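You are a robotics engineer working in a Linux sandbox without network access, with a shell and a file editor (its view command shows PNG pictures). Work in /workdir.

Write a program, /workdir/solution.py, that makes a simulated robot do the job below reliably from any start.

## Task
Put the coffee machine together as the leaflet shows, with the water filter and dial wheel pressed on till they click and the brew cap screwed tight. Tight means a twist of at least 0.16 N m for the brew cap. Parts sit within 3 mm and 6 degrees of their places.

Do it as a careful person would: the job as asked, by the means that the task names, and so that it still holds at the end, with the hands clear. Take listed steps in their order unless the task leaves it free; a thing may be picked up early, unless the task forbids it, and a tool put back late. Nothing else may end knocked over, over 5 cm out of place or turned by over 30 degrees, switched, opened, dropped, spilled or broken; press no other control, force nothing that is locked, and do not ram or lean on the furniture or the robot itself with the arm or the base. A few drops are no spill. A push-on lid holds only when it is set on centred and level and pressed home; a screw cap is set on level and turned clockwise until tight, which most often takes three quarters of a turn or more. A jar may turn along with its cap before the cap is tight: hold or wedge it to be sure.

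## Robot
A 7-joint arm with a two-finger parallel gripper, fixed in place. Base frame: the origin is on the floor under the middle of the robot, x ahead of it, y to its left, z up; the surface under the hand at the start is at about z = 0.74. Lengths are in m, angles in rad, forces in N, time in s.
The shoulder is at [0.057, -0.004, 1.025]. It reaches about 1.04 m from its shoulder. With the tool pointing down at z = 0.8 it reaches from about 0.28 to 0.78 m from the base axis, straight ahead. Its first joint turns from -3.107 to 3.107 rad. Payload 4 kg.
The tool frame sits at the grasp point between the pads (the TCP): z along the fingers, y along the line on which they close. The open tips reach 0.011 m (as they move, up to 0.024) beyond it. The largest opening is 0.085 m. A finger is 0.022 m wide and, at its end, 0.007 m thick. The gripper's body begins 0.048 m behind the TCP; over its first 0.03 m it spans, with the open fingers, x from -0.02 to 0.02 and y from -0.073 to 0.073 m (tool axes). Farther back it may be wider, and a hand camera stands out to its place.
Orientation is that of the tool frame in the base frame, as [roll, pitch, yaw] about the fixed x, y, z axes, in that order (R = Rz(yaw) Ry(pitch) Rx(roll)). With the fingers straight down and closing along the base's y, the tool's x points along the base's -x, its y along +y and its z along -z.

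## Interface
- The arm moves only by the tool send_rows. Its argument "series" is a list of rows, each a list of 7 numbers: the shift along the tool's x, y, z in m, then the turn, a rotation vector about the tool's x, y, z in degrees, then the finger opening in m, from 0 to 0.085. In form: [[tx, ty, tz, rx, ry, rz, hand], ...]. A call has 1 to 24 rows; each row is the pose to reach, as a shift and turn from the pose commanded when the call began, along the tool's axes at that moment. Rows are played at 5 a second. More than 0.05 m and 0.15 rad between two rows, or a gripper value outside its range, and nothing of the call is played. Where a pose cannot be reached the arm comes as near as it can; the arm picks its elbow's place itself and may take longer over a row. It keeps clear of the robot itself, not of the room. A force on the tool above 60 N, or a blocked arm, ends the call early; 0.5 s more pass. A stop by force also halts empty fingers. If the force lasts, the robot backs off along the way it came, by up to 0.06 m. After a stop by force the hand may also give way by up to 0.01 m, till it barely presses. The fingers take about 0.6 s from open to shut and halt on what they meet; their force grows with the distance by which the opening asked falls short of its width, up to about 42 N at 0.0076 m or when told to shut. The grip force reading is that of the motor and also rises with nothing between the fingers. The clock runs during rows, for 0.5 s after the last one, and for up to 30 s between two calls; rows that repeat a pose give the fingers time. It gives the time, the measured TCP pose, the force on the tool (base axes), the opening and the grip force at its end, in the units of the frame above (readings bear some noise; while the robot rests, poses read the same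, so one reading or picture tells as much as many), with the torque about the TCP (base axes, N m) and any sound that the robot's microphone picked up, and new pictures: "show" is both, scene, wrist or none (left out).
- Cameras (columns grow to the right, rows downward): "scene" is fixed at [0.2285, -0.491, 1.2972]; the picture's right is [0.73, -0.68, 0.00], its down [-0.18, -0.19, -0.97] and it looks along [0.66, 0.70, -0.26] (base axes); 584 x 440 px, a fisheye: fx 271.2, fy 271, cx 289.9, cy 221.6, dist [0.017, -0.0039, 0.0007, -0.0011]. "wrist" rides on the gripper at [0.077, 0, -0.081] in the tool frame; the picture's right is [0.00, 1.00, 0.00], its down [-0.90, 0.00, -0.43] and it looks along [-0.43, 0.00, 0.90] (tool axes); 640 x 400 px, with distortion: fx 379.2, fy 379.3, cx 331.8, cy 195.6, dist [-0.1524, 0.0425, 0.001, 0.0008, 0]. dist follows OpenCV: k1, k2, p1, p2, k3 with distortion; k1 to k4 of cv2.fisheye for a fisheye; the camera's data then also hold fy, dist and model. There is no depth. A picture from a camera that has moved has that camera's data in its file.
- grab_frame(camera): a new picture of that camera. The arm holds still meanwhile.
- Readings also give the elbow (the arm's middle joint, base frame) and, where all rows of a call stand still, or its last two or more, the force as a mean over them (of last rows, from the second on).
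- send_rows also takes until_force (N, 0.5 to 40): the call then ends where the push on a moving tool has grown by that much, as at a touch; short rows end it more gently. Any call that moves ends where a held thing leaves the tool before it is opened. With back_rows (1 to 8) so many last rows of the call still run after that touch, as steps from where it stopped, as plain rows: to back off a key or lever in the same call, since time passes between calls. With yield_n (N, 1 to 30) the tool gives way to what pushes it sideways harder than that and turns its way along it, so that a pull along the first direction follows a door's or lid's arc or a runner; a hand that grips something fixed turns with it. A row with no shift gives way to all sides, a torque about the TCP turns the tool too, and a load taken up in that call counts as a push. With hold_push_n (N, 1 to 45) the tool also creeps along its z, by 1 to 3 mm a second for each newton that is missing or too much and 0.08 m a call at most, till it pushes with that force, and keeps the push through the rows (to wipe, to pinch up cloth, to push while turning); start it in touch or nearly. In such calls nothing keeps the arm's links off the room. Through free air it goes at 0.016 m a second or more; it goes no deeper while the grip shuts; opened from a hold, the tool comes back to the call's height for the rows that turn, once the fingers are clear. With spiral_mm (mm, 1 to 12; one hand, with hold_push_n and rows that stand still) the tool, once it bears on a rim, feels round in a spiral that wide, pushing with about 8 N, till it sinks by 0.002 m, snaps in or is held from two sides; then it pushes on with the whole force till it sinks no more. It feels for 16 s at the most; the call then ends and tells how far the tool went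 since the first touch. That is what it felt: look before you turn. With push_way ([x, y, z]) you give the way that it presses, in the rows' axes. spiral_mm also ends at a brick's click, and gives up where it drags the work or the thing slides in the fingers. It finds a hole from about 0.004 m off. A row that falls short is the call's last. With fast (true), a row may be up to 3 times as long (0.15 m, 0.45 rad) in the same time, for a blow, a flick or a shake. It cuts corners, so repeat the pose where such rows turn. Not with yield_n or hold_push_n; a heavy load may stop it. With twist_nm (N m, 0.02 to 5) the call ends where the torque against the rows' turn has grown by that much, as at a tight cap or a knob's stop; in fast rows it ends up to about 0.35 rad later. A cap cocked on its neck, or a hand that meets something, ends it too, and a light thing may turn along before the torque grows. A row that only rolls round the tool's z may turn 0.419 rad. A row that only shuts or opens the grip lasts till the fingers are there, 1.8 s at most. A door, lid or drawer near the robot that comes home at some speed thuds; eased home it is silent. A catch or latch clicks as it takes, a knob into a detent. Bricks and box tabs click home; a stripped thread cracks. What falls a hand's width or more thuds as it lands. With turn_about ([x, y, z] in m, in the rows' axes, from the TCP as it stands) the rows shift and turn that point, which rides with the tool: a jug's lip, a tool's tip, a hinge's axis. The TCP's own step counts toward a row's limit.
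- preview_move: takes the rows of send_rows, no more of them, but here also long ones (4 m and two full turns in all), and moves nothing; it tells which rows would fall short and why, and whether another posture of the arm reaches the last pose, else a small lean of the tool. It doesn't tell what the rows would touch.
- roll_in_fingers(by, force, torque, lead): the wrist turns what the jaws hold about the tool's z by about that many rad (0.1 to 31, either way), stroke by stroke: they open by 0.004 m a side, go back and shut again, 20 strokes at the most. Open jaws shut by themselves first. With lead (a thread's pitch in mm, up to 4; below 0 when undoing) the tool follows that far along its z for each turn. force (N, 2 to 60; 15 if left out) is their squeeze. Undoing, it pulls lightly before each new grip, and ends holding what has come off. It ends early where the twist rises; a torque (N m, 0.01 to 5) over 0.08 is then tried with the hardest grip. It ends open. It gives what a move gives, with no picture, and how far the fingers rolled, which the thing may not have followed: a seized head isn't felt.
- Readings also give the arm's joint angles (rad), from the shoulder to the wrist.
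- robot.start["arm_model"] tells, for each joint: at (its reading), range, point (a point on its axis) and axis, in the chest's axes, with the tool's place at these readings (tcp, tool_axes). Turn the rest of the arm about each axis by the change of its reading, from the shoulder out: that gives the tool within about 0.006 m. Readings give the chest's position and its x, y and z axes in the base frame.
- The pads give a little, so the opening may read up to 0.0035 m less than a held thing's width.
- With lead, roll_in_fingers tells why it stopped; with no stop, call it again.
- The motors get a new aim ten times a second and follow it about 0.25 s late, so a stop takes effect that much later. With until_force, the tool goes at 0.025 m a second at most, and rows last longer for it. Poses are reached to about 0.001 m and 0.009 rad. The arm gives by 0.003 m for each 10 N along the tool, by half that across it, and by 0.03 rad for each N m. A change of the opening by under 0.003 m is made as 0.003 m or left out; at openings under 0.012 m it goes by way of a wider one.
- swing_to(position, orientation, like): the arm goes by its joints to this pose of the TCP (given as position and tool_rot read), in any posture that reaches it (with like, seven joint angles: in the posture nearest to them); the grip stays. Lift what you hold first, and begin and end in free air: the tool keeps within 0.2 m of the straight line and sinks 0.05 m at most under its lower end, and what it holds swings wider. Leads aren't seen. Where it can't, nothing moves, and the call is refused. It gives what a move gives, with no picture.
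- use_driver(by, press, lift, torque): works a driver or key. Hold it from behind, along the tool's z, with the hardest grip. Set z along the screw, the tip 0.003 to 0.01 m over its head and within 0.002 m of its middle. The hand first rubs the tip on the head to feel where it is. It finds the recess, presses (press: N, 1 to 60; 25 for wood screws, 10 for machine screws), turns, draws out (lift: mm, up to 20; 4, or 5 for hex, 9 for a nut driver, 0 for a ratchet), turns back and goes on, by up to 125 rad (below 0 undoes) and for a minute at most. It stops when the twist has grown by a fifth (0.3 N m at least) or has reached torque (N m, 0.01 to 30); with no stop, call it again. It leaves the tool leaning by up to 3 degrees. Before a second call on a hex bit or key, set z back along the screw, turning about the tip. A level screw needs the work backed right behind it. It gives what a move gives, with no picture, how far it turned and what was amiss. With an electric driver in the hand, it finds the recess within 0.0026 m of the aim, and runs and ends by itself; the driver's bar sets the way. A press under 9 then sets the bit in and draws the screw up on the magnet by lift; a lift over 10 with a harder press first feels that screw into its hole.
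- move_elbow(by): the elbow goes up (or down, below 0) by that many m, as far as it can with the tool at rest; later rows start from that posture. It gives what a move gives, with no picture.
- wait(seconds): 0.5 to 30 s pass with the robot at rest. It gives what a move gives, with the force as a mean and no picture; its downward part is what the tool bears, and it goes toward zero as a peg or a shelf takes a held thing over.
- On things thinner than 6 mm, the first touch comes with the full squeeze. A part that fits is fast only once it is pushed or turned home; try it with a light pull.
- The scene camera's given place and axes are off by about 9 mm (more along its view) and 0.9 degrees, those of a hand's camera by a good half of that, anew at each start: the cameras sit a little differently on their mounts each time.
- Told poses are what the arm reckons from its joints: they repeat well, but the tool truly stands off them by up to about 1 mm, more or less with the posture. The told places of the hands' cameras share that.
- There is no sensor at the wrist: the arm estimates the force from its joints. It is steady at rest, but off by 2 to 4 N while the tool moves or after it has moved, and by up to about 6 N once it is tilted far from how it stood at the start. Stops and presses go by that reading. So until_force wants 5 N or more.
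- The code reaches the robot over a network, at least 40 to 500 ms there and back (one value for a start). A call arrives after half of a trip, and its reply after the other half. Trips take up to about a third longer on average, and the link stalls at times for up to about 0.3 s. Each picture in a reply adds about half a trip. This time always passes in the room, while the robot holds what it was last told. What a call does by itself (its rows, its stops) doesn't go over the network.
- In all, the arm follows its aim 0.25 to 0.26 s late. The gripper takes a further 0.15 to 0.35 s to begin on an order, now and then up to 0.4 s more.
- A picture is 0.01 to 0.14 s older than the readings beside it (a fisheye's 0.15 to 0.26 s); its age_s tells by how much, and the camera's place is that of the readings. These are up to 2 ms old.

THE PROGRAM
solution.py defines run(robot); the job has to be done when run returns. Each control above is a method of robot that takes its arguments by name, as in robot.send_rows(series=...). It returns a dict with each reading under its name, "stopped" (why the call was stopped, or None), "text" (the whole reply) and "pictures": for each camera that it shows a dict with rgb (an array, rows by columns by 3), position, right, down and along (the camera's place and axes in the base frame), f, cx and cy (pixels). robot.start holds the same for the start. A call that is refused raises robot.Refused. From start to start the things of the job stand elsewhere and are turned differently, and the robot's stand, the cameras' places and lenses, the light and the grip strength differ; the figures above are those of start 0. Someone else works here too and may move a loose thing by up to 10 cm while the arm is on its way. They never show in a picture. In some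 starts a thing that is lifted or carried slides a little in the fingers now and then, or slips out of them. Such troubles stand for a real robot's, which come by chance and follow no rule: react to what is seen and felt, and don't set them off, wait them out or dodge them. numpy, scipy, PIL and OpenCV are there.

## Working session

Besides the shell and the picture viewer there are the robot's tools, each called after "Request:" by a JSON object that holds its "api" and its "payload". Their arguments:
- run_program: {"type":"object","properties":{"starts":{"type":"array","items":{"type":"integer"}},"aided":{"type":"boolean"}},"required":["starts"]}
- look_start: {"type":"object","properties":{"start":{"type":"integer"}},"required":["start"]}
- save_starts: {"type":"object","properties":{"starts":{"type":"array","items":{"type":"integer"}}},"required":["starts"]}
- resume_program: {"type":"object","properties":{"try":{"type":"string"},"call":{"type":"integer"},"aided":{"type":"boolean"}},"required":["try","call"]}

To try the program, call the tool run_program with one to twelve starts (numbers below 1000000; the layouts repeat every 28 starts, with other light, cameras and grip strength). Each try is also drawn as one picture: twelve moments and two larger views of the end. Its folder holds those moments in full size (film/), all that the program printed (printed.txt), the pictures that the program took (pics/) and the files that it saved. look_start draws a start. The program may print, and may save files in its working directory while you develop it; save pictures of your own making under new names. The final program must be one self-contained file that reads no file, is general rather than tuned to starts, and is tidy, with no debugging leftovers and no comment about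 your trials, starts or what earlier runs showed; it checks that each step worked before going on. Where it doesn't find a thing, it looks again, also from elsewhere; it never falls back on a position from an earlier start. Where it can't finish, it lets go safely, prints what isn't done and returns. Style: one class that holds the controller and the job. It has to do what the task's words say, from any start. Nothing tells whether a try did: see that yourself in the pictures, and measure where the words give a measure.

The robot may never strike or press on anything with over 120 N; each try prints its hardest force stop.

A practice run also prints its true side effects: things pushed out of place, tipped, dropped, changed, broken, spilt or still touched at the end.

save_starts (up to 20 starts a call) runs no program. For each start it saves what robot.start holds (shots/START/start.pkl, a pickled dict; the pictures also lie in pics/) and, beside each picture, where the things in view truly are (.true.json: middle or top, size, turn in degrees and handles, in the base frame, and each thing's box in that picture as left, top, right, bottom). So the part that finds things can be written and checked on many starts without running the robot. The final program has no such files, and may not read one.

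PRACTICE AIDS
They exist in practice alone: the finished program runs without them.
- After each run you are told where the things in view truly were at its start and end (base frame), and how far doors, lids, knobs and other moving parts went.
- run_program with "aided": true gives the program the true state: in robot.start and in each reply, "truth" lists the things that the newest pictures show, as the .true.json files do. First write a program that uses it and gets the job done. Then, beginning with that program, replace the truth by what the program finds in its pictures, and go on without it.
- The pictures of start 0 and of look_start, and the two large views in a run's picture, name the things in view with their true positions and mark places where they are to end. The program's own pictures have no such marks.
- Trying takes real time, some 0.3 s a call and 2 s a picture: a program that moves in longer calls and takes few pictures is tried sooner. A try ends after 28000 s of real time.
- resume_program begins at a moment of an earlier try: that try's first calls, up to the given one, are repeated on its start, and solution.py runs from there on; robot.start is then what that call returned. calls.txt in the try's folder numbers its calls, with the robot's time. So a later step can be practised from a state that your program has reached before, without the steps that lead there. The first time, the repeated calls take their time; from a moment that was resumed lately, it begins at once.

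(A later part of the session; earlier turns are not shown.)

```bash
cd /workdir; sed -n 1,330p src/50_job.py
```

```text
# ---------------------------------------------------------------- the job

SIGHT = 18 * DEG  # between the fingers and a line of sight that passes them freely
SWEEP = 18 * DEG  # between the pictures of a survey
ON_TABLE = np.array([1, 1, 0, 0, 0, 20.0])  # how a thing on the table may be off, for each metre of doubt
ANYHOW = np.array([1, 1, 1, 20, 20, 20.0])  # the same for a thing that may be raised or tilted
SLIDE = np.array([4 * MM, 0.7 * MM, 5 * DEG])  # how a load may move between the pads: down, across and tilting
TIGHT = 0.3  # N m, well over what the cap needs
GIVE = 0.0003  # of the arm along the tool, for each newton
FLOORS = np.array([0, 16, 47, 126, 135]) * MM  # the table, the machine's base, the grid, the lid and the top
SHOVE = 0.07  # how far the fingers push a part that they cannot grasp
WELLS = 9 * MM  # how deep the seats in the machine's base are
SEARCHES = [Bag(slant=slant, radius=radius, least=least) for slant, radius, least in (  # a faint find counts only at last
    (8, 0, 0.4), (0, 0.55, 0.4), (35, 0, 0.36), (0, 0.66, 0.36), (0, 0.42, 0.3), (20, 0, 0), (0, 0.55, 0))]
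NO_FACES = np.zeros((0, 3, 3))


def no_cover(_):
    return NO_FACES


def is_seen(found):
    return found.edge > 0.25 and found.score > 0.18 or found.edge > 0.55 and found.colour > 0.12


def best_borne_out(fits):
    """Of like poses, the one that explains the most edges: one that only lacks some of them fits well, too."""
    merits = [found.prior * found.edge * (found.colour + 0.7 * np.clip(found.contrast, -0.6, 0.6)) for found in fits]
    return fits[np.argmax([found.count * (merit - 0.45 * max(merits)) for found, merit in zip(fits, merits)])]


class Trouble(Exception):
    """A step did not work."""


class CoffeeMachineBuilder:
    def __init__(self, robot):
        self.robot = robot
        self.arm = arm_from(robot.start)
        self.held = None
        self.fast = False  # the part in work has clicked or is tight
        self.lost = None  # where it was last known, if it has gone astray
        self.misses = []  # where it seemed to lie but could not be taken
        self.take(robot.start)
        self.opening = OPEN
        told = inverse(self.tool) @ camera_pose(robot.start["pictures"]["wrist"])
        self.camera = Bag(told=told, mount=told, table=USUAL_TABLE)
        self.machine = None
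        self.machine_doubtful = False
        self.ground = None
        self.places = {}
        self.seated = []
        self.failures = Counter()

    # ------------------------------------------------------------ moving

    def take(self, reply):
        """Note a reply's readings. Returns whether the call was stopped."""
        self.tool = frame(reply["position"], Rotation.from_euler("xyz", reply["tool_rot"]).as_matrix())
        self.joints, self.width = np.array(reply["joint angles"]), reply["width"]
        self.force, self.moment = np.array(reply["force"]), np.array(reply["moment"])
        self.fast |= any(sound in reply.get("heard", "") for sound in ("snap", "click"))
        if self.held and ("left the tool" in str(reply["stopped"]) or self.width < max(self.held.width - 6 * MM, 0.4 * self.held.width)):
            self.places.pop(self.held.part.name)
            self.lost, self.held = self.tool @ self.held.pose, None
            raise Trouble("it slipped out of the fingers")
        return bool(reply["stopped"])

    def rows_to(self, poses):
        steps = inverse(self.tool) @ np.array(poses)
        return [[*step[:3, 3].tolist(), *(rotation_of(step) / DEG).tolist(), self.opening] for step in steps]

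    def follow(self, poses, **guards):
        """Pass through the poses and come to rest. Returns whether the tool was stopped on the way."""
        poses = [*poses, poses[-1]]
        for first in range(0, len(poses), 24):
            if self.take(self.robot.send_rows(series=self.rows_to(poses[first:first + 24]), **guards)):
                return True
        return False

    def move(self, *goals, step=0.02, **guards):
        poses = [self.tool]
        for goal in goals:
            poses += line(poses[-1], goal, step)
        if self.follow(poses[1:], **guards):
            raise Trouble("the hand met something")

    def settle(self, goal):
        """Take out what the arm is off by after a move."""
        for _ in range(3):
            if norm((self.tool - goal)[:3, 3]) > 0.55 * MM or norm(rotation_of(inverse(goal) @ self.tool)) > 0.4 * DEG:
                self.move(goal, goal)

    def set_fingers(self, opening):
        self.opening = float(opening)
        self.take(self.robot.send_rows(series=[[0, 0, 0, 0, 0, 0, self.opening]] * 3))

    def open_hand(self):
        """Open the fingers wide, as soon as there is room for that."""
        tools = [shifted(self.tool, UP * height) for height in np.arange(0, 0.15, 0.02)]
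        tool = next((tool for tool in tools if self.clearance([tool], hand_points(OPEN)) > 4 * MM), tools[-1])
        if tool is not tools[0]:
            self.move(within_reach(self.arm, tool))
        if self.opening < OPEN:
            self.set_fingers(OPEN)

    def load_points(self):
        return apply(self.held.pose, self.held.part.shape.skin) if self.held else np.zeros((0, 3))

    def rise(self, pose, load):
        """Poses from this one up to where hand and load pass over everything."""
        tallest = max([0.145] + [apply(pose, shape.skin)[:, 2].max() - TABLE for shape, pose in self.things()])
        height = TABLE + tallest + 0.04 + norm(load, axis=1).max(initial=0.04) - pose[2, 3]
        heights = np.linspace(0, height, int(height / 0.03) + 2)[1:] if height > 0 else ()
        return [within_reach(self.arm, shifted(pose, UP * z)) for z in heights] or [pose]

    def low_road(self, goal, joints, points):
        """Poses along the joints' own way to the goal, no higher than is needed to pass over what stands there."""
        tops = np.zeros_like(self.ground.hill)
        for shape, pose in self.things():
            for solid in shape.solids:
                corners = apply(pose @ solid.pose, solid.half * list(product((-1, 1), repeat=3))) - self.ground.cells[0, 0]
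                hull = cv2.convexHull(np.int32(np.round(corners[:, :2] / 0.005)))
                tops = np.maximum(tops, cv2.fillConvexPoly(np.zeros_like(tops), hull, corners[:, 2].max()))
        tops = np.maximum(self.ground.hill, cv2.dilate(tops, cv2.getStructuringElement(cv2.MORPH_ELLIPSE, (11, 11))))
        count = int(np.abs(joints - self.joints) @ (20, 15, 5, 15, 3, 5, 3)) + 3
        poses = [self.tool, *(tool_at(self.arm, q) for q in np.linspace(self.joints, joints, count)[1:-1]), goal]
        needs = [(self.on_ground(tops, apply(pose, points)) - points @ pose[2, :3]).max() + TABLE + 0.025 for pose in poses]
        needs[0], needs[-1] = max(needs[0], self.tool[2, 3]), max(needs[-1], goal[2, 3])
        needs = np.max([needs, [needs[0], *needs[:-1]], [*needs[1:], needs[-1]]], 0)
        heights = np.minimum(np.maximum.accumulate(needs), np.maximum.accumulate(needs[::-1])[::-1])
        return [within_reach(self.arm, shifted(pose, UP * (z - pose[2, 3]))) for pose, z in zip(poses, heights)] + [goal]

    def can_follow(self, poses):
        some = [poses[k] for k in np.unique(np.linspace(0, len(poses) - 1, 24).astype(int))]
        try:
            return "would fall short" not in self.robot.preview_move(series=self.rows_to(some))
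        except self.robot.Refused:
            return False

    def go(self, goal, onward=()):
        """Travel to a pose in free air, in a posture from which the arm can follow the onward poses."""
        load = self.load_points()
        swivel = strain(self.arm, np.array([goal, *onward])).argmin()
        joints, points = postures(self.arm, goal)[swivel], np.concatenate([hand_points(round(self.width, 3)), load])
        if np.abs(joints - self.joints).max() < 0.6 and self.clearance(line(self.tool, goal), points) > 0.012:
            return self.move(goal)
        if self.held:
            road = self.low_road(goal, joints, points)
            if self.can_follow([*road, *onward]):
                return self.move(*road)
        way_up, way_down = self.rise(self.tool, load), self.rise(goal, load)[::-1]
        if way_up[-1] is not self.tool:
            self.move(*way_up, step=0.035)
        start = postures(self.arm, self.tool)[0]
        pieces = int(abs(self.bearing(goal[:3, 3]) - self.bearing(self.tool[:3, 3])) / 1.1) + 1
        for like in np.linspace(start, joints, pieces + 1)[1:-1]:
            self.swing(self.rise(tool_at(self.arm, like), load)[-1], like, swivel)
        self.swing(way_down[0], joints, swivel)
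        if way_down[0] is not goal:
            self.move(*way_down[1:], goal, step=0.035)

    def swing(self, goal, like, swivel):
        """Go by the joints to the goal, or as near to it as their limits allow in this posture."""
        wanted = like + wrapped(postures(self.arm, goal)[swivel] - like)
        joints = np.clip(wanted, self.arm.limits[:, 0] + 0.05, self.arm.limits[:, 1] - 0.05)
        if (joints != wanted).any():
            goal = tool_at(self.arm, joints)
        try:
            reply = self.robot.swing_to(position=goal[:3, 3].tolist(), like=joints.tolist(),
                                        orientation=Rotation.from_matrix(goal[:3, :3]).as_euler("xyz").tolist())
        except self.robot.Refused:
            via = [tool_at(self.arm, q) for q in np.linspace(self.joints, joints, 6)[1:-1]]
            return self.move(*via, goal, step=0.035)
        if self.take(reply):
            raise Trouble("the hand met something")

    # ------------------------------------------------------------ what stands where

    def things(self, but=None):
        """Shape and pose of all that is known and not in the hand."""
        poses = {**self.places, **{part.name: self.machine @ part.seat for part in self.seated}}
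        known = [(part.shape, poses[part.name]) for part in PARTS
                 if part.name in poses and part is not but and not (self.held and part is self.held.part)]
        return known + ([(MACHINE, self.machine)] if self.machine is not None else [])

    def clearance(self, tools, points, but=None):
        """How near the points on the tool come to anything, at any of these poses."""
        points = np.concatenate([apply(tool, points) for tool in tools])
        gap = points[:, 2].min() - TABLE
        for shape, pose in self.things(but):
            for solid in shape.solids:
                near = points[norm(points - (pose @ solid.pose)[:3, 3], axis=1) < norm(solid.half) + 0.03]
                gap = distance(solid, pose, near).min(initial=gap)
        return gap

    def cover(self, but=None, machine=True):
        """A function that gives the faces which may hide something in a view."""
        faces = [apply(pose, shape.faces) for shape, pose in self.things(but) if machine or shape is not MACHINE]
        faces = np.concatenate([NO_FACES, *faces])
        if self.held and self.held.part is not but:
            load = apply(inverse(self.camera.mount) @ self.held.pose, self.held.part.shape.faces)
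            return lambda view: np.concatenate([apply(view.from_base, faces), load])
        return lambda view: apply(view.from_base, faces)

    def map_table(self, views):
        """Mark where the table is bare or bears known things. Far-off rest is taken for a steep hill."""
        cells = table_cells(self.arm.shoulder + (0.3, 0, 0), 1.0, 0.005)
        bare = sum(sample((likeness(view.colour, "table") - 0.4) * view.free, warp(view, cells)) for view in views) > 0.1
        bare |= distance(MACHINE.solids[0], self.machine, cells.reshape(-1, 3)).reshape(bare.shape) < 0.02
        bare = cv2.morphologyEx(np.uint8(bare), cv2.MORPH_OPEN, np.ones((4, 4)))
        table = cv2.morphologyEx(bare, cv2.MORPH_CLOSE, cv2.getStructuringElement(cv2.MORPH_ELLIPSE, (29, 29)))
        inside, outside = (0.005 * cv2.distanceTransform(mask, cv2.DIST_L2, 5) for mask in (table, 1 - table))
        far = norm((cells - self.arm.shoulder)[..., :2], axis=2) > 0.6
        self.ground = Bag(cells=cells, inside=inside, hill=np.minimum(1.6 * outside, 0.28) * far)

    def on_ground(self, layer, points):
        return sample(layer, (points[:, :2] - self.ground.cells[0, 0, :2]) / 0.005)

    # ------------------------------------------------------------ seeing

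    def picture(self):
        return view_from(self.robot.grab_frame(camera="wrist")["pictures"]["wrist"], self.width, self.camera)

    def bearing(self, point):
        return np.arctan2(*(point - self.arm.shoulder)[1::-1])

    def look(self, target, heading, slant, span, either_side=False):
        """A picture of the target from that far off, with the camera slanted toward the heading."""
        aim = self.camera.mount[:3, 3] + span * np.array([-np.sin(SIGHT), 0, np.cos(SIGHT)])
        points, options = np.concatenate([hand_points(OPEN), self.load_points()]), []
        for side, turn, less in product((0, 180)[:1 + either_side], (0, 25, -25, 50, -50), (0, 10, 25, 45)):
            tool = pointing_down(heading + (side + turn) * DEG, slant - SIGHT - less * DEG)
            wanted = shifted(tool, target - tool[:3, :3] @ aim)
            tool = within_reach(self.arm, wanted)
            cost = abs(turn) / 60 + less / (12 if either_side else 25) + (25 if either_side else 8) * norm(tool - wanted) / span
            options.append((cost + min(strain(self.arm, tool[None]).min(), 30) / 3, tool))
        least, best = np.inf, None
        for cost, tool in sorted(options, key=lambda option: option[0]):
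            for _ in range(20):
                if cost < least and (self.clearance([tool], points) < 0.03 or self.hills([tool]).dip > 0):
                    cost, tool = cost + 0.3, within_reach(self.arm, shifted(tool, UP * 0.015))
            if cost < least:
                cost += 80 * self.hills([tool]).height
            if either_side and cost < least:
                eye = apply(tool, self.camera.mount[:3, 3])
                cost += 3 * (self.clearance([np.eye(4)], np.linspace(eye, target + 0.06 * unit(eye - target), 25)) < 0.01)
            if cost < least:
                least, best = cost, tool
        self.go(best)
        return self.picture()

    def hills(self, tools):
        """How high the hills are under the hand, where there may be a wall, and how deep it dips into them."""
        points = np.concatenate([apply(tool, hand_points(OPEN)[::3]) for tool in tools])
        heights = self.on_ground(self.ground.hill, points) if self.ground else np.zeros(1)
        return Bag(height=heights.max(), dip=max(0, (heights + TABLE - points[:, 2]).max()))

    def overhead(self, bearing, radius):
        target = (*(self.arm.shoulder[:2] + radius * np.array([np.cos(bearing), np.sin(bearing)])), TABLE)
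        return self.look(np.array(target), bearing + np.pi / 2, 0, 0.47)

    def find_machine(self):
        """Look to ever wider sides for the red body, and take pictures from all round it."""
        first = self.bearing(self.tool[:3, 3])
        for side in (0, -1, 1, -2, 2, -3, 3):
            view = self.overhead(first + side * 1.5 * SWEEP, 0.55)
            cells = table_cells(view.tool[:2, 3], 0.4, 0.005) + UP * 0.135
            red = sample(likeness(view.colour, "red") * view.free, warp(view, cells)) > 0.6
            red = cv2.erode(np.uint8(red), np.ones((7, 7))) > 0
            if red.sum() < 10:
                continue
            target = np.median(cells[red], 0) - UP * 0.135
            bearing = self.bearing(target)
            views = [self.look(target, bearing + heading, 0, 0.47) for heading in (np.pi / 2, np.pi / 4)]
            for pose in candidates(relief(views, target, 0.32, 0.004), MACHINE, np.eye(4), 1):
                self.machine = pose
                views += [self.look(pose[:3, 3] + UP * 0.05, bearing + heading * DEG, slant * DEG, 0.36)
                          for heading, slant in ((140, 35), (80, 8), (15, 30), (-35, 5), (-85, 35), (-140, 10))]
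                if self.calibrate(views):
                    return
        raise Trouble("the machine was not found")

    def calibrate(self, views):
        """Fit the machine's place and the camera's mount together; the finger pads then pin down the mount's shift."""
        camera = self.camera
        camera.table = np.median([view.table for view in views], 0)
        whole = [view_from(view.picture, None, camera) for view in views]
        pivot, slack, reaches = camera.mount[:3, 3], (4, 4, 7, 11, 11, 11), (12, 8, 6, 4, 3)
        for _ in range(3):
            machine, mount = self.machine, camera.mount
            x = fit(MACHINE_HULL, views, lambda view, x: inverse(view.tool @ nudged(mount, x[6:], pivot)) @ nudged(machine, x, machine[:3, 3]),
                    np.array([*reaches[0] * 0.4 * ON_TABLE, *slack]) * MM, no_cover, reaches)
            self.machine, mount = nudged(machine, x, machine[:3, 3]), nudged(mount, x[6:], pivot)
            camera.mount = shifted(mount, fit(PADS, whole, lambda _, x: inverse(shifted(mount, x)), np.full(3, 1.5 * MM), no_cover))
            pivot, slack, reaches = PADS.points.mean(0), (0, 0, 0, 6, 6, 6), (4, 3, 2, 2)
            views = [view_from(view.picture, view.opening, camera) for view in views]
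        return judge(MACHINE, views, lambda view: view.from_base @ self.machine, no_cover).score > 0.3

    def refit(self, shape, pose, views, spread, cover):
        """The pose that suits the views best near this one, and how well it does."""
        pivot = apply(pose, shape.points.mean(0))
        x = fit(shape, views, lambda view, x: view.from_base @ nudged(pose, x, pivot), spread, cover)
        pose = nudged(pose, x, pivot)
        return Bag(pose=pose, **vars(judge(shape, views, lambda view: view.from_base @ pose, cover)))

    def weigh(self, part, pose, views, spread, prior):
        """Refit a loose part, and rank the fit by how likely such a pose is."""
        middle = apply(pose, part.middle)
        views = [view for view in views if norm(apply(view.from_base, middle)[:2]) < apply(view.from_base, middle)[2]]
        found = self.refit(part.shape, pose, views, spread, self.cover(part))
        found.part, found.middle = part, apply(found.pose, part.middle)
        found.prior = prior * 0.8 ** sum(norm(apply(miss, part.middle) - found.middle) < 0.02
                                         and miss[:3, 2] @ found.pose[:3, 2] > 0.7 for miss in self.misses)
        found.rank = found.prior * found.score
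        return found

    def fit_flat(self, part, pose, views, doubt, prior=1.0):
        """The best fit of a part that lies flat, trying both ways round where its ends differ."""
        ends = (0, np.pi) if part.turns == 1 or flips_of(pose) == 1 else (0,)
        poses = [nudged(pose, np.array([0, 0, 0, 0, 0, end]), apply(pose, part.middle)) for end in ends]
        fits = [self.weigh(part, pose, views, doubt * ON_TABLE, prior * share) for pose, share in zip(poses, (1, 0.92))]
        return best_borne_out(fits)

    def fit_askew(self, part, pose, views, prior):
        """Fits of a part that may lean on something near this pose."""
        fits = []
        for x, y in ((0, 0), (1, 0), (-1, 0), (0, 1), (0, -1)):
            leaning = nudged(pose, np.array([0, 0, 0, x, y, 0]) * 14 * DEG, apply(pose, part.middle))
            for doubt in (7 * MM, 3 * MM):
```

```bash
cd /workdir; sed -n 331,604p src/50_job.py
```

```text
                found = self.weigh(part, leaning, views, doubt * ANYHOW, prior)
                leaning = found.pose
            fits.append(found)
        return fits

    def has_room(self, part, pose, slack):
        """Whether the part would be over the table there and reach into nothing by more than that slack."""
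        skin = apply(pose, part.shape.skin)
        gaps = [skin[:, 2].min() - TABLE]
        for shape, other in self.things(part):
            for solid in shape.solids:
                gaps.append(distance(solid, other, skin + UP * WELLS * (solid is MACHINE.solids[0])).min())
            if shape is not MACHINE:
                gaps += [distance(solid, pose, apply(other, shape.skin)).min() for solid in part.shape.solids]
        return min(gaps) > -slack and self.on_ground(self.ground.inside, apply(pose, part.middle)[None])[0] > 4 * MM

    def could_lean(self, part, pose, slack):
        """Whether the part would have room there and touch something."""
        return self.has_room(part, pose, slack) and self.clearance([pose], part.shape.skin, part) < slack

    def could_rest(self, part, pose):
        """Whether the part could lie there with something under its middle."""
        foot = np.array([[*apply(pose, part.middle)[:2], apply(pose, part.shape.skin)[:, 2].min()]])
        return abs(self.clearance([np.eye(4)], foot, part)) < 3 * MM and self.could_lean(part, pose, 3 * MM)

    def is_in_seat(self, part, pose, slack=1.0):
        """Whether the part would lie in its seat at this pose, if perhaps not yet all the way."""
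        off = inverse(self.machine @ part.seat) @ pose
        shift, back = apply(off, part.middle) - part.middle, unit(part.way[-2] - part.way[-1])
        turn = np.arccos(np.clip(min(off[2, 2], off[0, 0] if part.turns == 1 else 1), -1, 1))
        most = {"push": 0.07, "screw": 0.014}.get(part.finish, 0.008)
        return norm(np.cross(shift, back)) < 6 * MM * slack and abs(shift @ back) < most * slack and turn < 12 * DEG * slack ** 1.5

    def suspects(self, part, ground, views, floors):
        """Where the part seems to lie flat at one of these heights over the table, the likeliest first."""
        found = [self.fit_flat(part, pose, views, 3 * MM, rest.prior * (0.92 if floor else 1))
                 for rest in part.rests if rest.prior == 1 or self.lost is not None
                 for floor in floors
                 for pose in candidates(ground, part.shape, shifted(rest.pose, UP * floor), 6 if floor else 14)
                 if self.could_lean(part, pose, 3 * MM if self.lost is None else 10 * MM)]
        return sorted(found, key=lambda found: -found.rank)

    def sweep(self, radius):
        """Pictures of the table to both sides of the machine, and their relief."""
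        middle = self.bearing(self.machine[:3, 3])
        views = [self.overhead(middle + side * SWEEP, radius) for side in np.arange(-3.5, 4)]
        return views, relief(views, self.arm.shoulder + apply(spin(middle), np.array([0.4, 0, 0])), 0.72)

    def survey(self):
        """Map the table and find the parts on it."""
        views, ground = self.sweep(0.55)
        self.map_table(views)
        fits = [found for part in PARTS for found in self.suspects(part, ground, views, FLOORS[:1])]
        for found in sorted(fits, key=lambda found: -found.rank):
            if is_seen(found) and found.part.name not in self.places and self.could_rest(found.part, found.pose):
                self.places[found.part.name] = found.pose

    def seek(self, part, ground, views, floors, guesses):
        """The likeliest fit, if any, of a part that has gone astray and may lie anyhow."""
        flat = self.suspects(part, ground, views, floors)
        fits = [found for found in flat if self.could_rest(part, found.pose)]
        seeds = [(pose, 1) for pose in guesses]
        for flips in range(3):
            seeds += [(found.pose, found.prior) for found in flat if flips_of(found.pose) == flips][:2]
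        leaning = [found for pose, prior in seeds for found in self.fit_askew(part, pose, views, 0.88 * prior)]
        for found in sorted(leaning, key=lambda found: -found.rank)[:1]:
            leaning += self.fit_askew(part, found.pose, views, found.prior)
        fits += [found for found in leaning if self.could_lean(part, found.pose, 4.5 * MM) or self.is_in_seat(part, found.pose, 2.5)]
        seat = self.machine @ part.seat
        if any(norm((seat - pose)[:2, 3]) < 0.1 for pose in guesses):
            fits += [self.weigh(part, seat, views, MM * ANYHOW, 1), *self.fit_askew(part, seat, views, 0.88)]
        fits = [found for found in fits if is_seen(found)]
        if not fits:
            return None
        best = max(fits, key=lambda found: found.rank / (1 + norm(found.middle[:2] - self.lost[:2, 3])))
        return best_borne_out([found for found in fits if norm(found.middle - best.middle) < 0.03])

    def search_near(self, part, slant):
        """Look for a part from three sides, around and under the place where it was last known."""
        landing = self.lost
        while self.clearance([landing], part.shape.skin, part) > 3 * MM:
            landing = shifted(landing, -UP * 3 * MM)
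        target = apply(landing, part.middle)
        views = [self.look(target, self.bearing(target) + heading * DEG, slant, 0.42) for heading in (80, 0, -80)]
        return self.seek(part, relief(views, target, 0.3), views, FLOORS, [landing])

    def inspect(self, part, pose, least):
        """Measure a part near this pose from close by, and note it. Returns whether its edges show at least that well."""
        self.places[part.name] = pose
        target, bearing = apply(pose, part.middle), self.bearing(pose[:3, 3])
        side = np.arctan2(pose[1, 0], pose[0, 0]) if part.turns and not flips_of(pose) % 2 else bearing + np.pi / 2
        views = [self.look(target, side, 45 * DEG, 0.28, either_side=True)]
        side = wrapped(np.arctan2(self.tool[1, 0], self.tool[0, 0]) - bearing)
        views.append(self.look(target, bearing + side / 2, 0, 0.3))
        if self.lost is None:
            found = self.fit_flat(part, pose, views, 4 * MM)
        else:
            views.append(self.look(target, bearing + side - np.sign(side) * np.pi / 2, 35 * DEG, 0.28, True))
            found = self.seek(part, relief(views, target, 0.12), views, FLOORS, [pose])
        del self.places[part.name]
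        if norm((pose - self.machine)[:2, 3]) > 0.19:  # away from the machine, little can pass for a part
            least *= 0.75
        if found and is_seen(found) and found.edge > least:
            self.places[part.name] = found.pose
        return part.name in self.places

    def locate(self, part):
        """Measure a loose part afresh, searching ever wider if it is not where it was. Returns whether it is found."""
        last = self.places.get(part.name)
        if last is not None and self.inspect(part, last, 0 if self.lost is None else SEARCHES[0].least):
            return True
        if self.lost is None:
            self.lost = self.machine if last is None else last
        for search in SEARCHES:
            if search.slant:
                found = self.search_near(part, search.slant * DEG)
            else:
                views, ground = self.sweep(search.radius)
                found = self.seek(part, ground, views, FLOORS[:1], [])
            if found and self.inspect(part, found.pose, search.least):
                return True
            if found:
                self.misses.append(found.pose)
        return False

    def see_load(self, view, pose, spread):
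        """The held part's pose in the fingers as this picture has it near the given one, and how well its edges fit."""
        shape, to_camera, faces = self.held.part.shape, inverse(self.camera.mount), self.cover(self.held.part)(view)
        down, pads = unit(-view.tool[2, :3] * (1, 0, 1)), UP * (fingertip(self.width) - 8 * MM)

        def slid(x):
            return nudged(pose, np.array([*(x[0] * down + x[1] * np.cross((0, 1, 0), down)), 0, x[2], 0]), pads)
        seen = slid(fit(shape, [view], lambda _, x: to_camera @ slid(x), spread, lambda _: faces))
        return Bag(pose=seen, edge=judge(shape, [view], lambda _: to_camera @ seen, lambda _: faces).edge)

    def has_slid(self, view):
        """Note how the held part sits in the fingers now. Returns whether that is far from how it was taken."""
        held = self.held
        still, moved = (self.see_load(view, held.seen, share * SLIDE) for share in (0.08, 1))
        if moved.edge > still.edge + 0.08:
            held.pose, held.seen = moved.pose @ inverse(held.seen) @ held.pose, moved.pose
        change, pads = held.pose @ inverse(held.taken), UP * (fingertip(self.width) - 8 * MM)
        return norm(apply(change, pads) - pads) > 2.4 * MM or norm(rotation_of(change)) > 2.5 * DEG

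    def see_machine(self, view):
        """How the machine stands off its known place in this picture, which takes in the arm's own error there."""
        for doubt in (2 * MM, 7 * MM):
            spread = np.array([doubt, doubt, 0.7 * MM, 0.002, 0.002, 4 * doubt])
            found = self.refit(MACHINE, self.machine, [view], spread, self.cover(machine=False))
            if found.edge > 0.35:
                break
        if found.edge < 0.2:
            self.machine_doubtful = True
            raise Trouble("the machine is not where it was")
        offset = found.pose @ inverse(self.machine)
        if norm(apply(offset, apply(self.machine, MACHINE.skin)) - apply(self.machine, MACHINE.skin), axis=1).max() > 4 * MM:
            self.machine_doubtful = True
        return offset

    def remeasure_machine(self):
        """Find the machine anew near its last place, with all that is seated on it."""
        target, bearing = self.machine[:3, 3], self.bearing(self.machine[:3, 3])
        views = [self.look(target, bearing + heading * DEG, 12 * DEG, 0.47) for heading in (80, 0, -80)]
        poses = [self.machine, *candidates(relief(views, target, 0.32, 0.004), MACHINE, np.eye(4), 2)]
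        fits = [self.refit(MACHINE, pose, views, 4 * MM * ON_TABLE, self.cover(machine=False)) for pose in poses]
        self.machine, self.machine_doubtful = max(fits, key=lambda found: found.edge).pose, False

    # ------------------------------------------------------------ planning

    def backed(self, tool, by=0.05):
        return tool @ frame(-UP * by)

    def site(self, part, grasps, poses, way, wide=False):
        """A function that rates a grasp for handling the part at the best of these poses, and lower bounds for it."""
        tools = np.array(poses)[None] @ np.array([grasp.pose for grasp in grasps])[:, None]
        tilt = np.arccos(np.clip(-tools[..., 2, 2], -1, 1))
        ends = shifted(tools[tilt < 62 * DEG], way[-1])
        paths = np.stack([shifted(ends, offset - way[-1]) for offset in way] + [self.backed(ends, 0.025), self.backed(ends)], 1)
        bounds = np.full(tilt.shape, np.inf)
        bounds[tilt < 62 * DEG] = strain(self.arm, paths).min(-1) if len(ends) else 0
        bounds += 1.2 * (tilt / (45 * DEG)) ** 2

        def rate(index):
            grasp, best = grasps[index], Bag(cost=np.inf)
            load = apply(inverse(grasp.pose), part.shape.skin)
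            for k in np.argsort(bounds[index]):
                if bounds[index, k] >= best.cost:
                    break
                path = [shifted(tools[index, k], offset) for offset in way]
                parting = [path[-1], self.backed(path[-1], 0.025), self.backed(path[-1])]
                opening = grasp.wide if wide else min(OPEN, grasp.width + 0.007)
                gap = min(self.clearance(path, hand_points(grasp.width), part), self.clearance(parting, hand_points(opening), part))
                if gap > 0.8 * MM:
                    above = self.clearance(self.rise(path[0], load), np.concatenate([hand_points(grasp.width)[::4], load]), part)
                    cost = bounds[index, k] + 2.5 * np.exp(-gap / 0.004) + 3 * np.exp(-above / 0.004) + 60 * self.hills(path).dip
                    if above > 0 and cost < best.cost:
                        best = Bag(cost=cost, pose=poses[k], way=way)
            return best
        return Bag(rate=cache(rate), bounds=bounds.min(1))

    def free_spot(self, part):
        """A bare place on the table within easy reach."""
        cells = self.ground.cells[::3, ::3].reshape(-1, 3)
        room = self.ground.inside[::3, ::3].ravel()
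        for shape, pose in self.things(part):
            for solid in shape.solids:
                room = np.minimum(room, distance(solid, pose, cells + UP * 0.01))
        out = norm((cells - self.arm.shoulder)[:, :2], axis=1)
        away = norm(cells - self.places[part.name][:3, 3], axis=1)
        return cells[np.argmax(np.minimum(room, 0.11) - 0.5 * np.maximum(np.abs(out - 0.5) - 0.08, 0) - 0.04 * away)]

    def stage(self, part, grasps, rest, spot):
        """A site on the table. A part that is laid down there has its top turned no farther from the arm than its foot."""
        poses = [frame(spot) @ spin(angle * DEG) @ rest.pose @ twin
                 for angle in range(0, 360, 20) for twin in (part.twins[::3] if rest.flips == 1 else part.twins[:1])]
        poses = [pose for pose in poses if pose[:2, 2] @ unit((spot - self.arm.shoulder)[:2]) < 0.2]
        return self.site(part, grasps, poses, np.array(down(0.02, 0)), wide=True)

    def plan(self, part, shifts=((0, 0, 0),)):
        """The best grasp, if any, with where to take the part: to its seat, or else to a better start on the table.

        A part that lies askew is first moved to the open. So is one that is too cramped for a true grasp,
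        which is taken a little off its middle.
        """
        pose = self.places[part.name]
        poses = [shifted(pose @ twin, shift) for shift in shifts for twin in part.twins]
        source = self.site(part, part.grasps, poses, np.array(down(0.03, 0)), wide=True)
        seat = self.site(part, part.grasps, self.machine @ part.seat @ part.twins, part.way @ self.machine[:3, :3].T)
        if part.finish == "screw":
            seat.bounds[[grasp.pose[2, 2] > -np.cos(6 * DEG) for grasp in part.grasps]] = np.inf
        if len(shifts) > 1 or 0.07 < norm(pose[:2, 2]) < 0.997:
            seat.bounds[:] = np.inf
        costs = [grasp.cost + 0.4 * self.failures[id(grasp)] for grasp in part.grasps]
        flips, spot = flips_of(pose), self.free_spot(part)
        targets = [(0, seat)] + [((2 if flips else 4) + 3 * rest.flips + 5 * (0 < flips == rest.flips), self.stage(part, part.grasps, rest, spot))
                                 for rest in part.rests if rest.flips <= flips]
        options = [(extra + cost + target.bounds[index], index, target) for extra, target in targets for index, cost in enumerate(costs)]
        best = Bag(cost=np.inf)
        for bound, index, target in sorted(options, key=lambda option: option[0] + source.bounds[option[1]]):
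            if bound + source.bounds[index] >= best.cost:
                break
            if bound + source.rate(index).cost < best.cost:
                cost = bound - target.bounds[index] + source.rate(index).cost + target.rate(index).cost
                if cost < best.cost:
                    best = Bag(cost=cost, grasp=part.grasps[index], source=source.rate(index), target=target.rate(index), direct=target is seat)
        if best.cost == np.inf and len(shifts) == 1:
            return self.plan(part, outline(0, 6 * MM)[::4])
        return best if best.cost < np.inf else None

    def plan_shove(self, part):
        """The way of the shut fingers that pushes a part toward the open, off its middle so that it also turns."""
        pose, spot, points = self.places[part.name], self.free_spot(part), hand_points(0)
        skin, middle = apply(pose, part.shape.skin), apply(pose, part.middle)
        heights = skin[:, 2].min() + 5 * MM, skin[:, 2].max() - 20 * MM
        options = []
        for angle, heading, lean, side, high in product(range(0, 360, 20), range(0, 360, 90), (0, 20, -20, 40, -40), (0, 1), (0, 1)):
            way, aside = spin(angle * DEG)[:3, :2].T * [[1], [2 * side - 1]]
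            tip = middle + way * ((skin - middle) @ way).min() + 0.65 * aside * ((skin - middle) @ aside).max()
            tip[2] = max(heights[:1 + high]) + 0.011 * abs(np.sin(lean * DEG))
            touch = shifted(pointing_down(self.bearing(middle) + heading * DEG, lean * DEG), tip)
            start, end = (shifted(self.backed(touch, fingertip(0)), way * along) for along in (-0.035, SHOVE))
            tools, goal = [self.backed(start), start, end], middle + way * SHOVE
            if norm((goal - self.arm.shoulder)[:2]) < max(0.6, norm((middle - self.arm.shoulder)[:2]) + 0.01):
                cost = strain(self.arm, np.array(tools)).min() + abs(lean) / 40 + 2 * side + high + 30 * norm(goal - spot)
                options.append(Bag(cost=cost, tools=tools, pose=shifted(pose, way * SHOVE * 0.7)))
        for option in sorted(options, key=lambda option: option.cost):
            above, start, end = option.tools
            if (option.cost < np.inf and self.has_room(part, option.pose, 3 * MM) and self.hills(option.tools).dip == 0
                    and self.on_ground(self.ground.inside, apply(option.pose, part.shape.skin)).min() > 0
                    and self.clearance(line(above, start), points) > 3 * MM
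                    and self.clearance(line(start, end), points, part) > 3 * MM):
                return option
        raise Trouble("no grasp is free")
```

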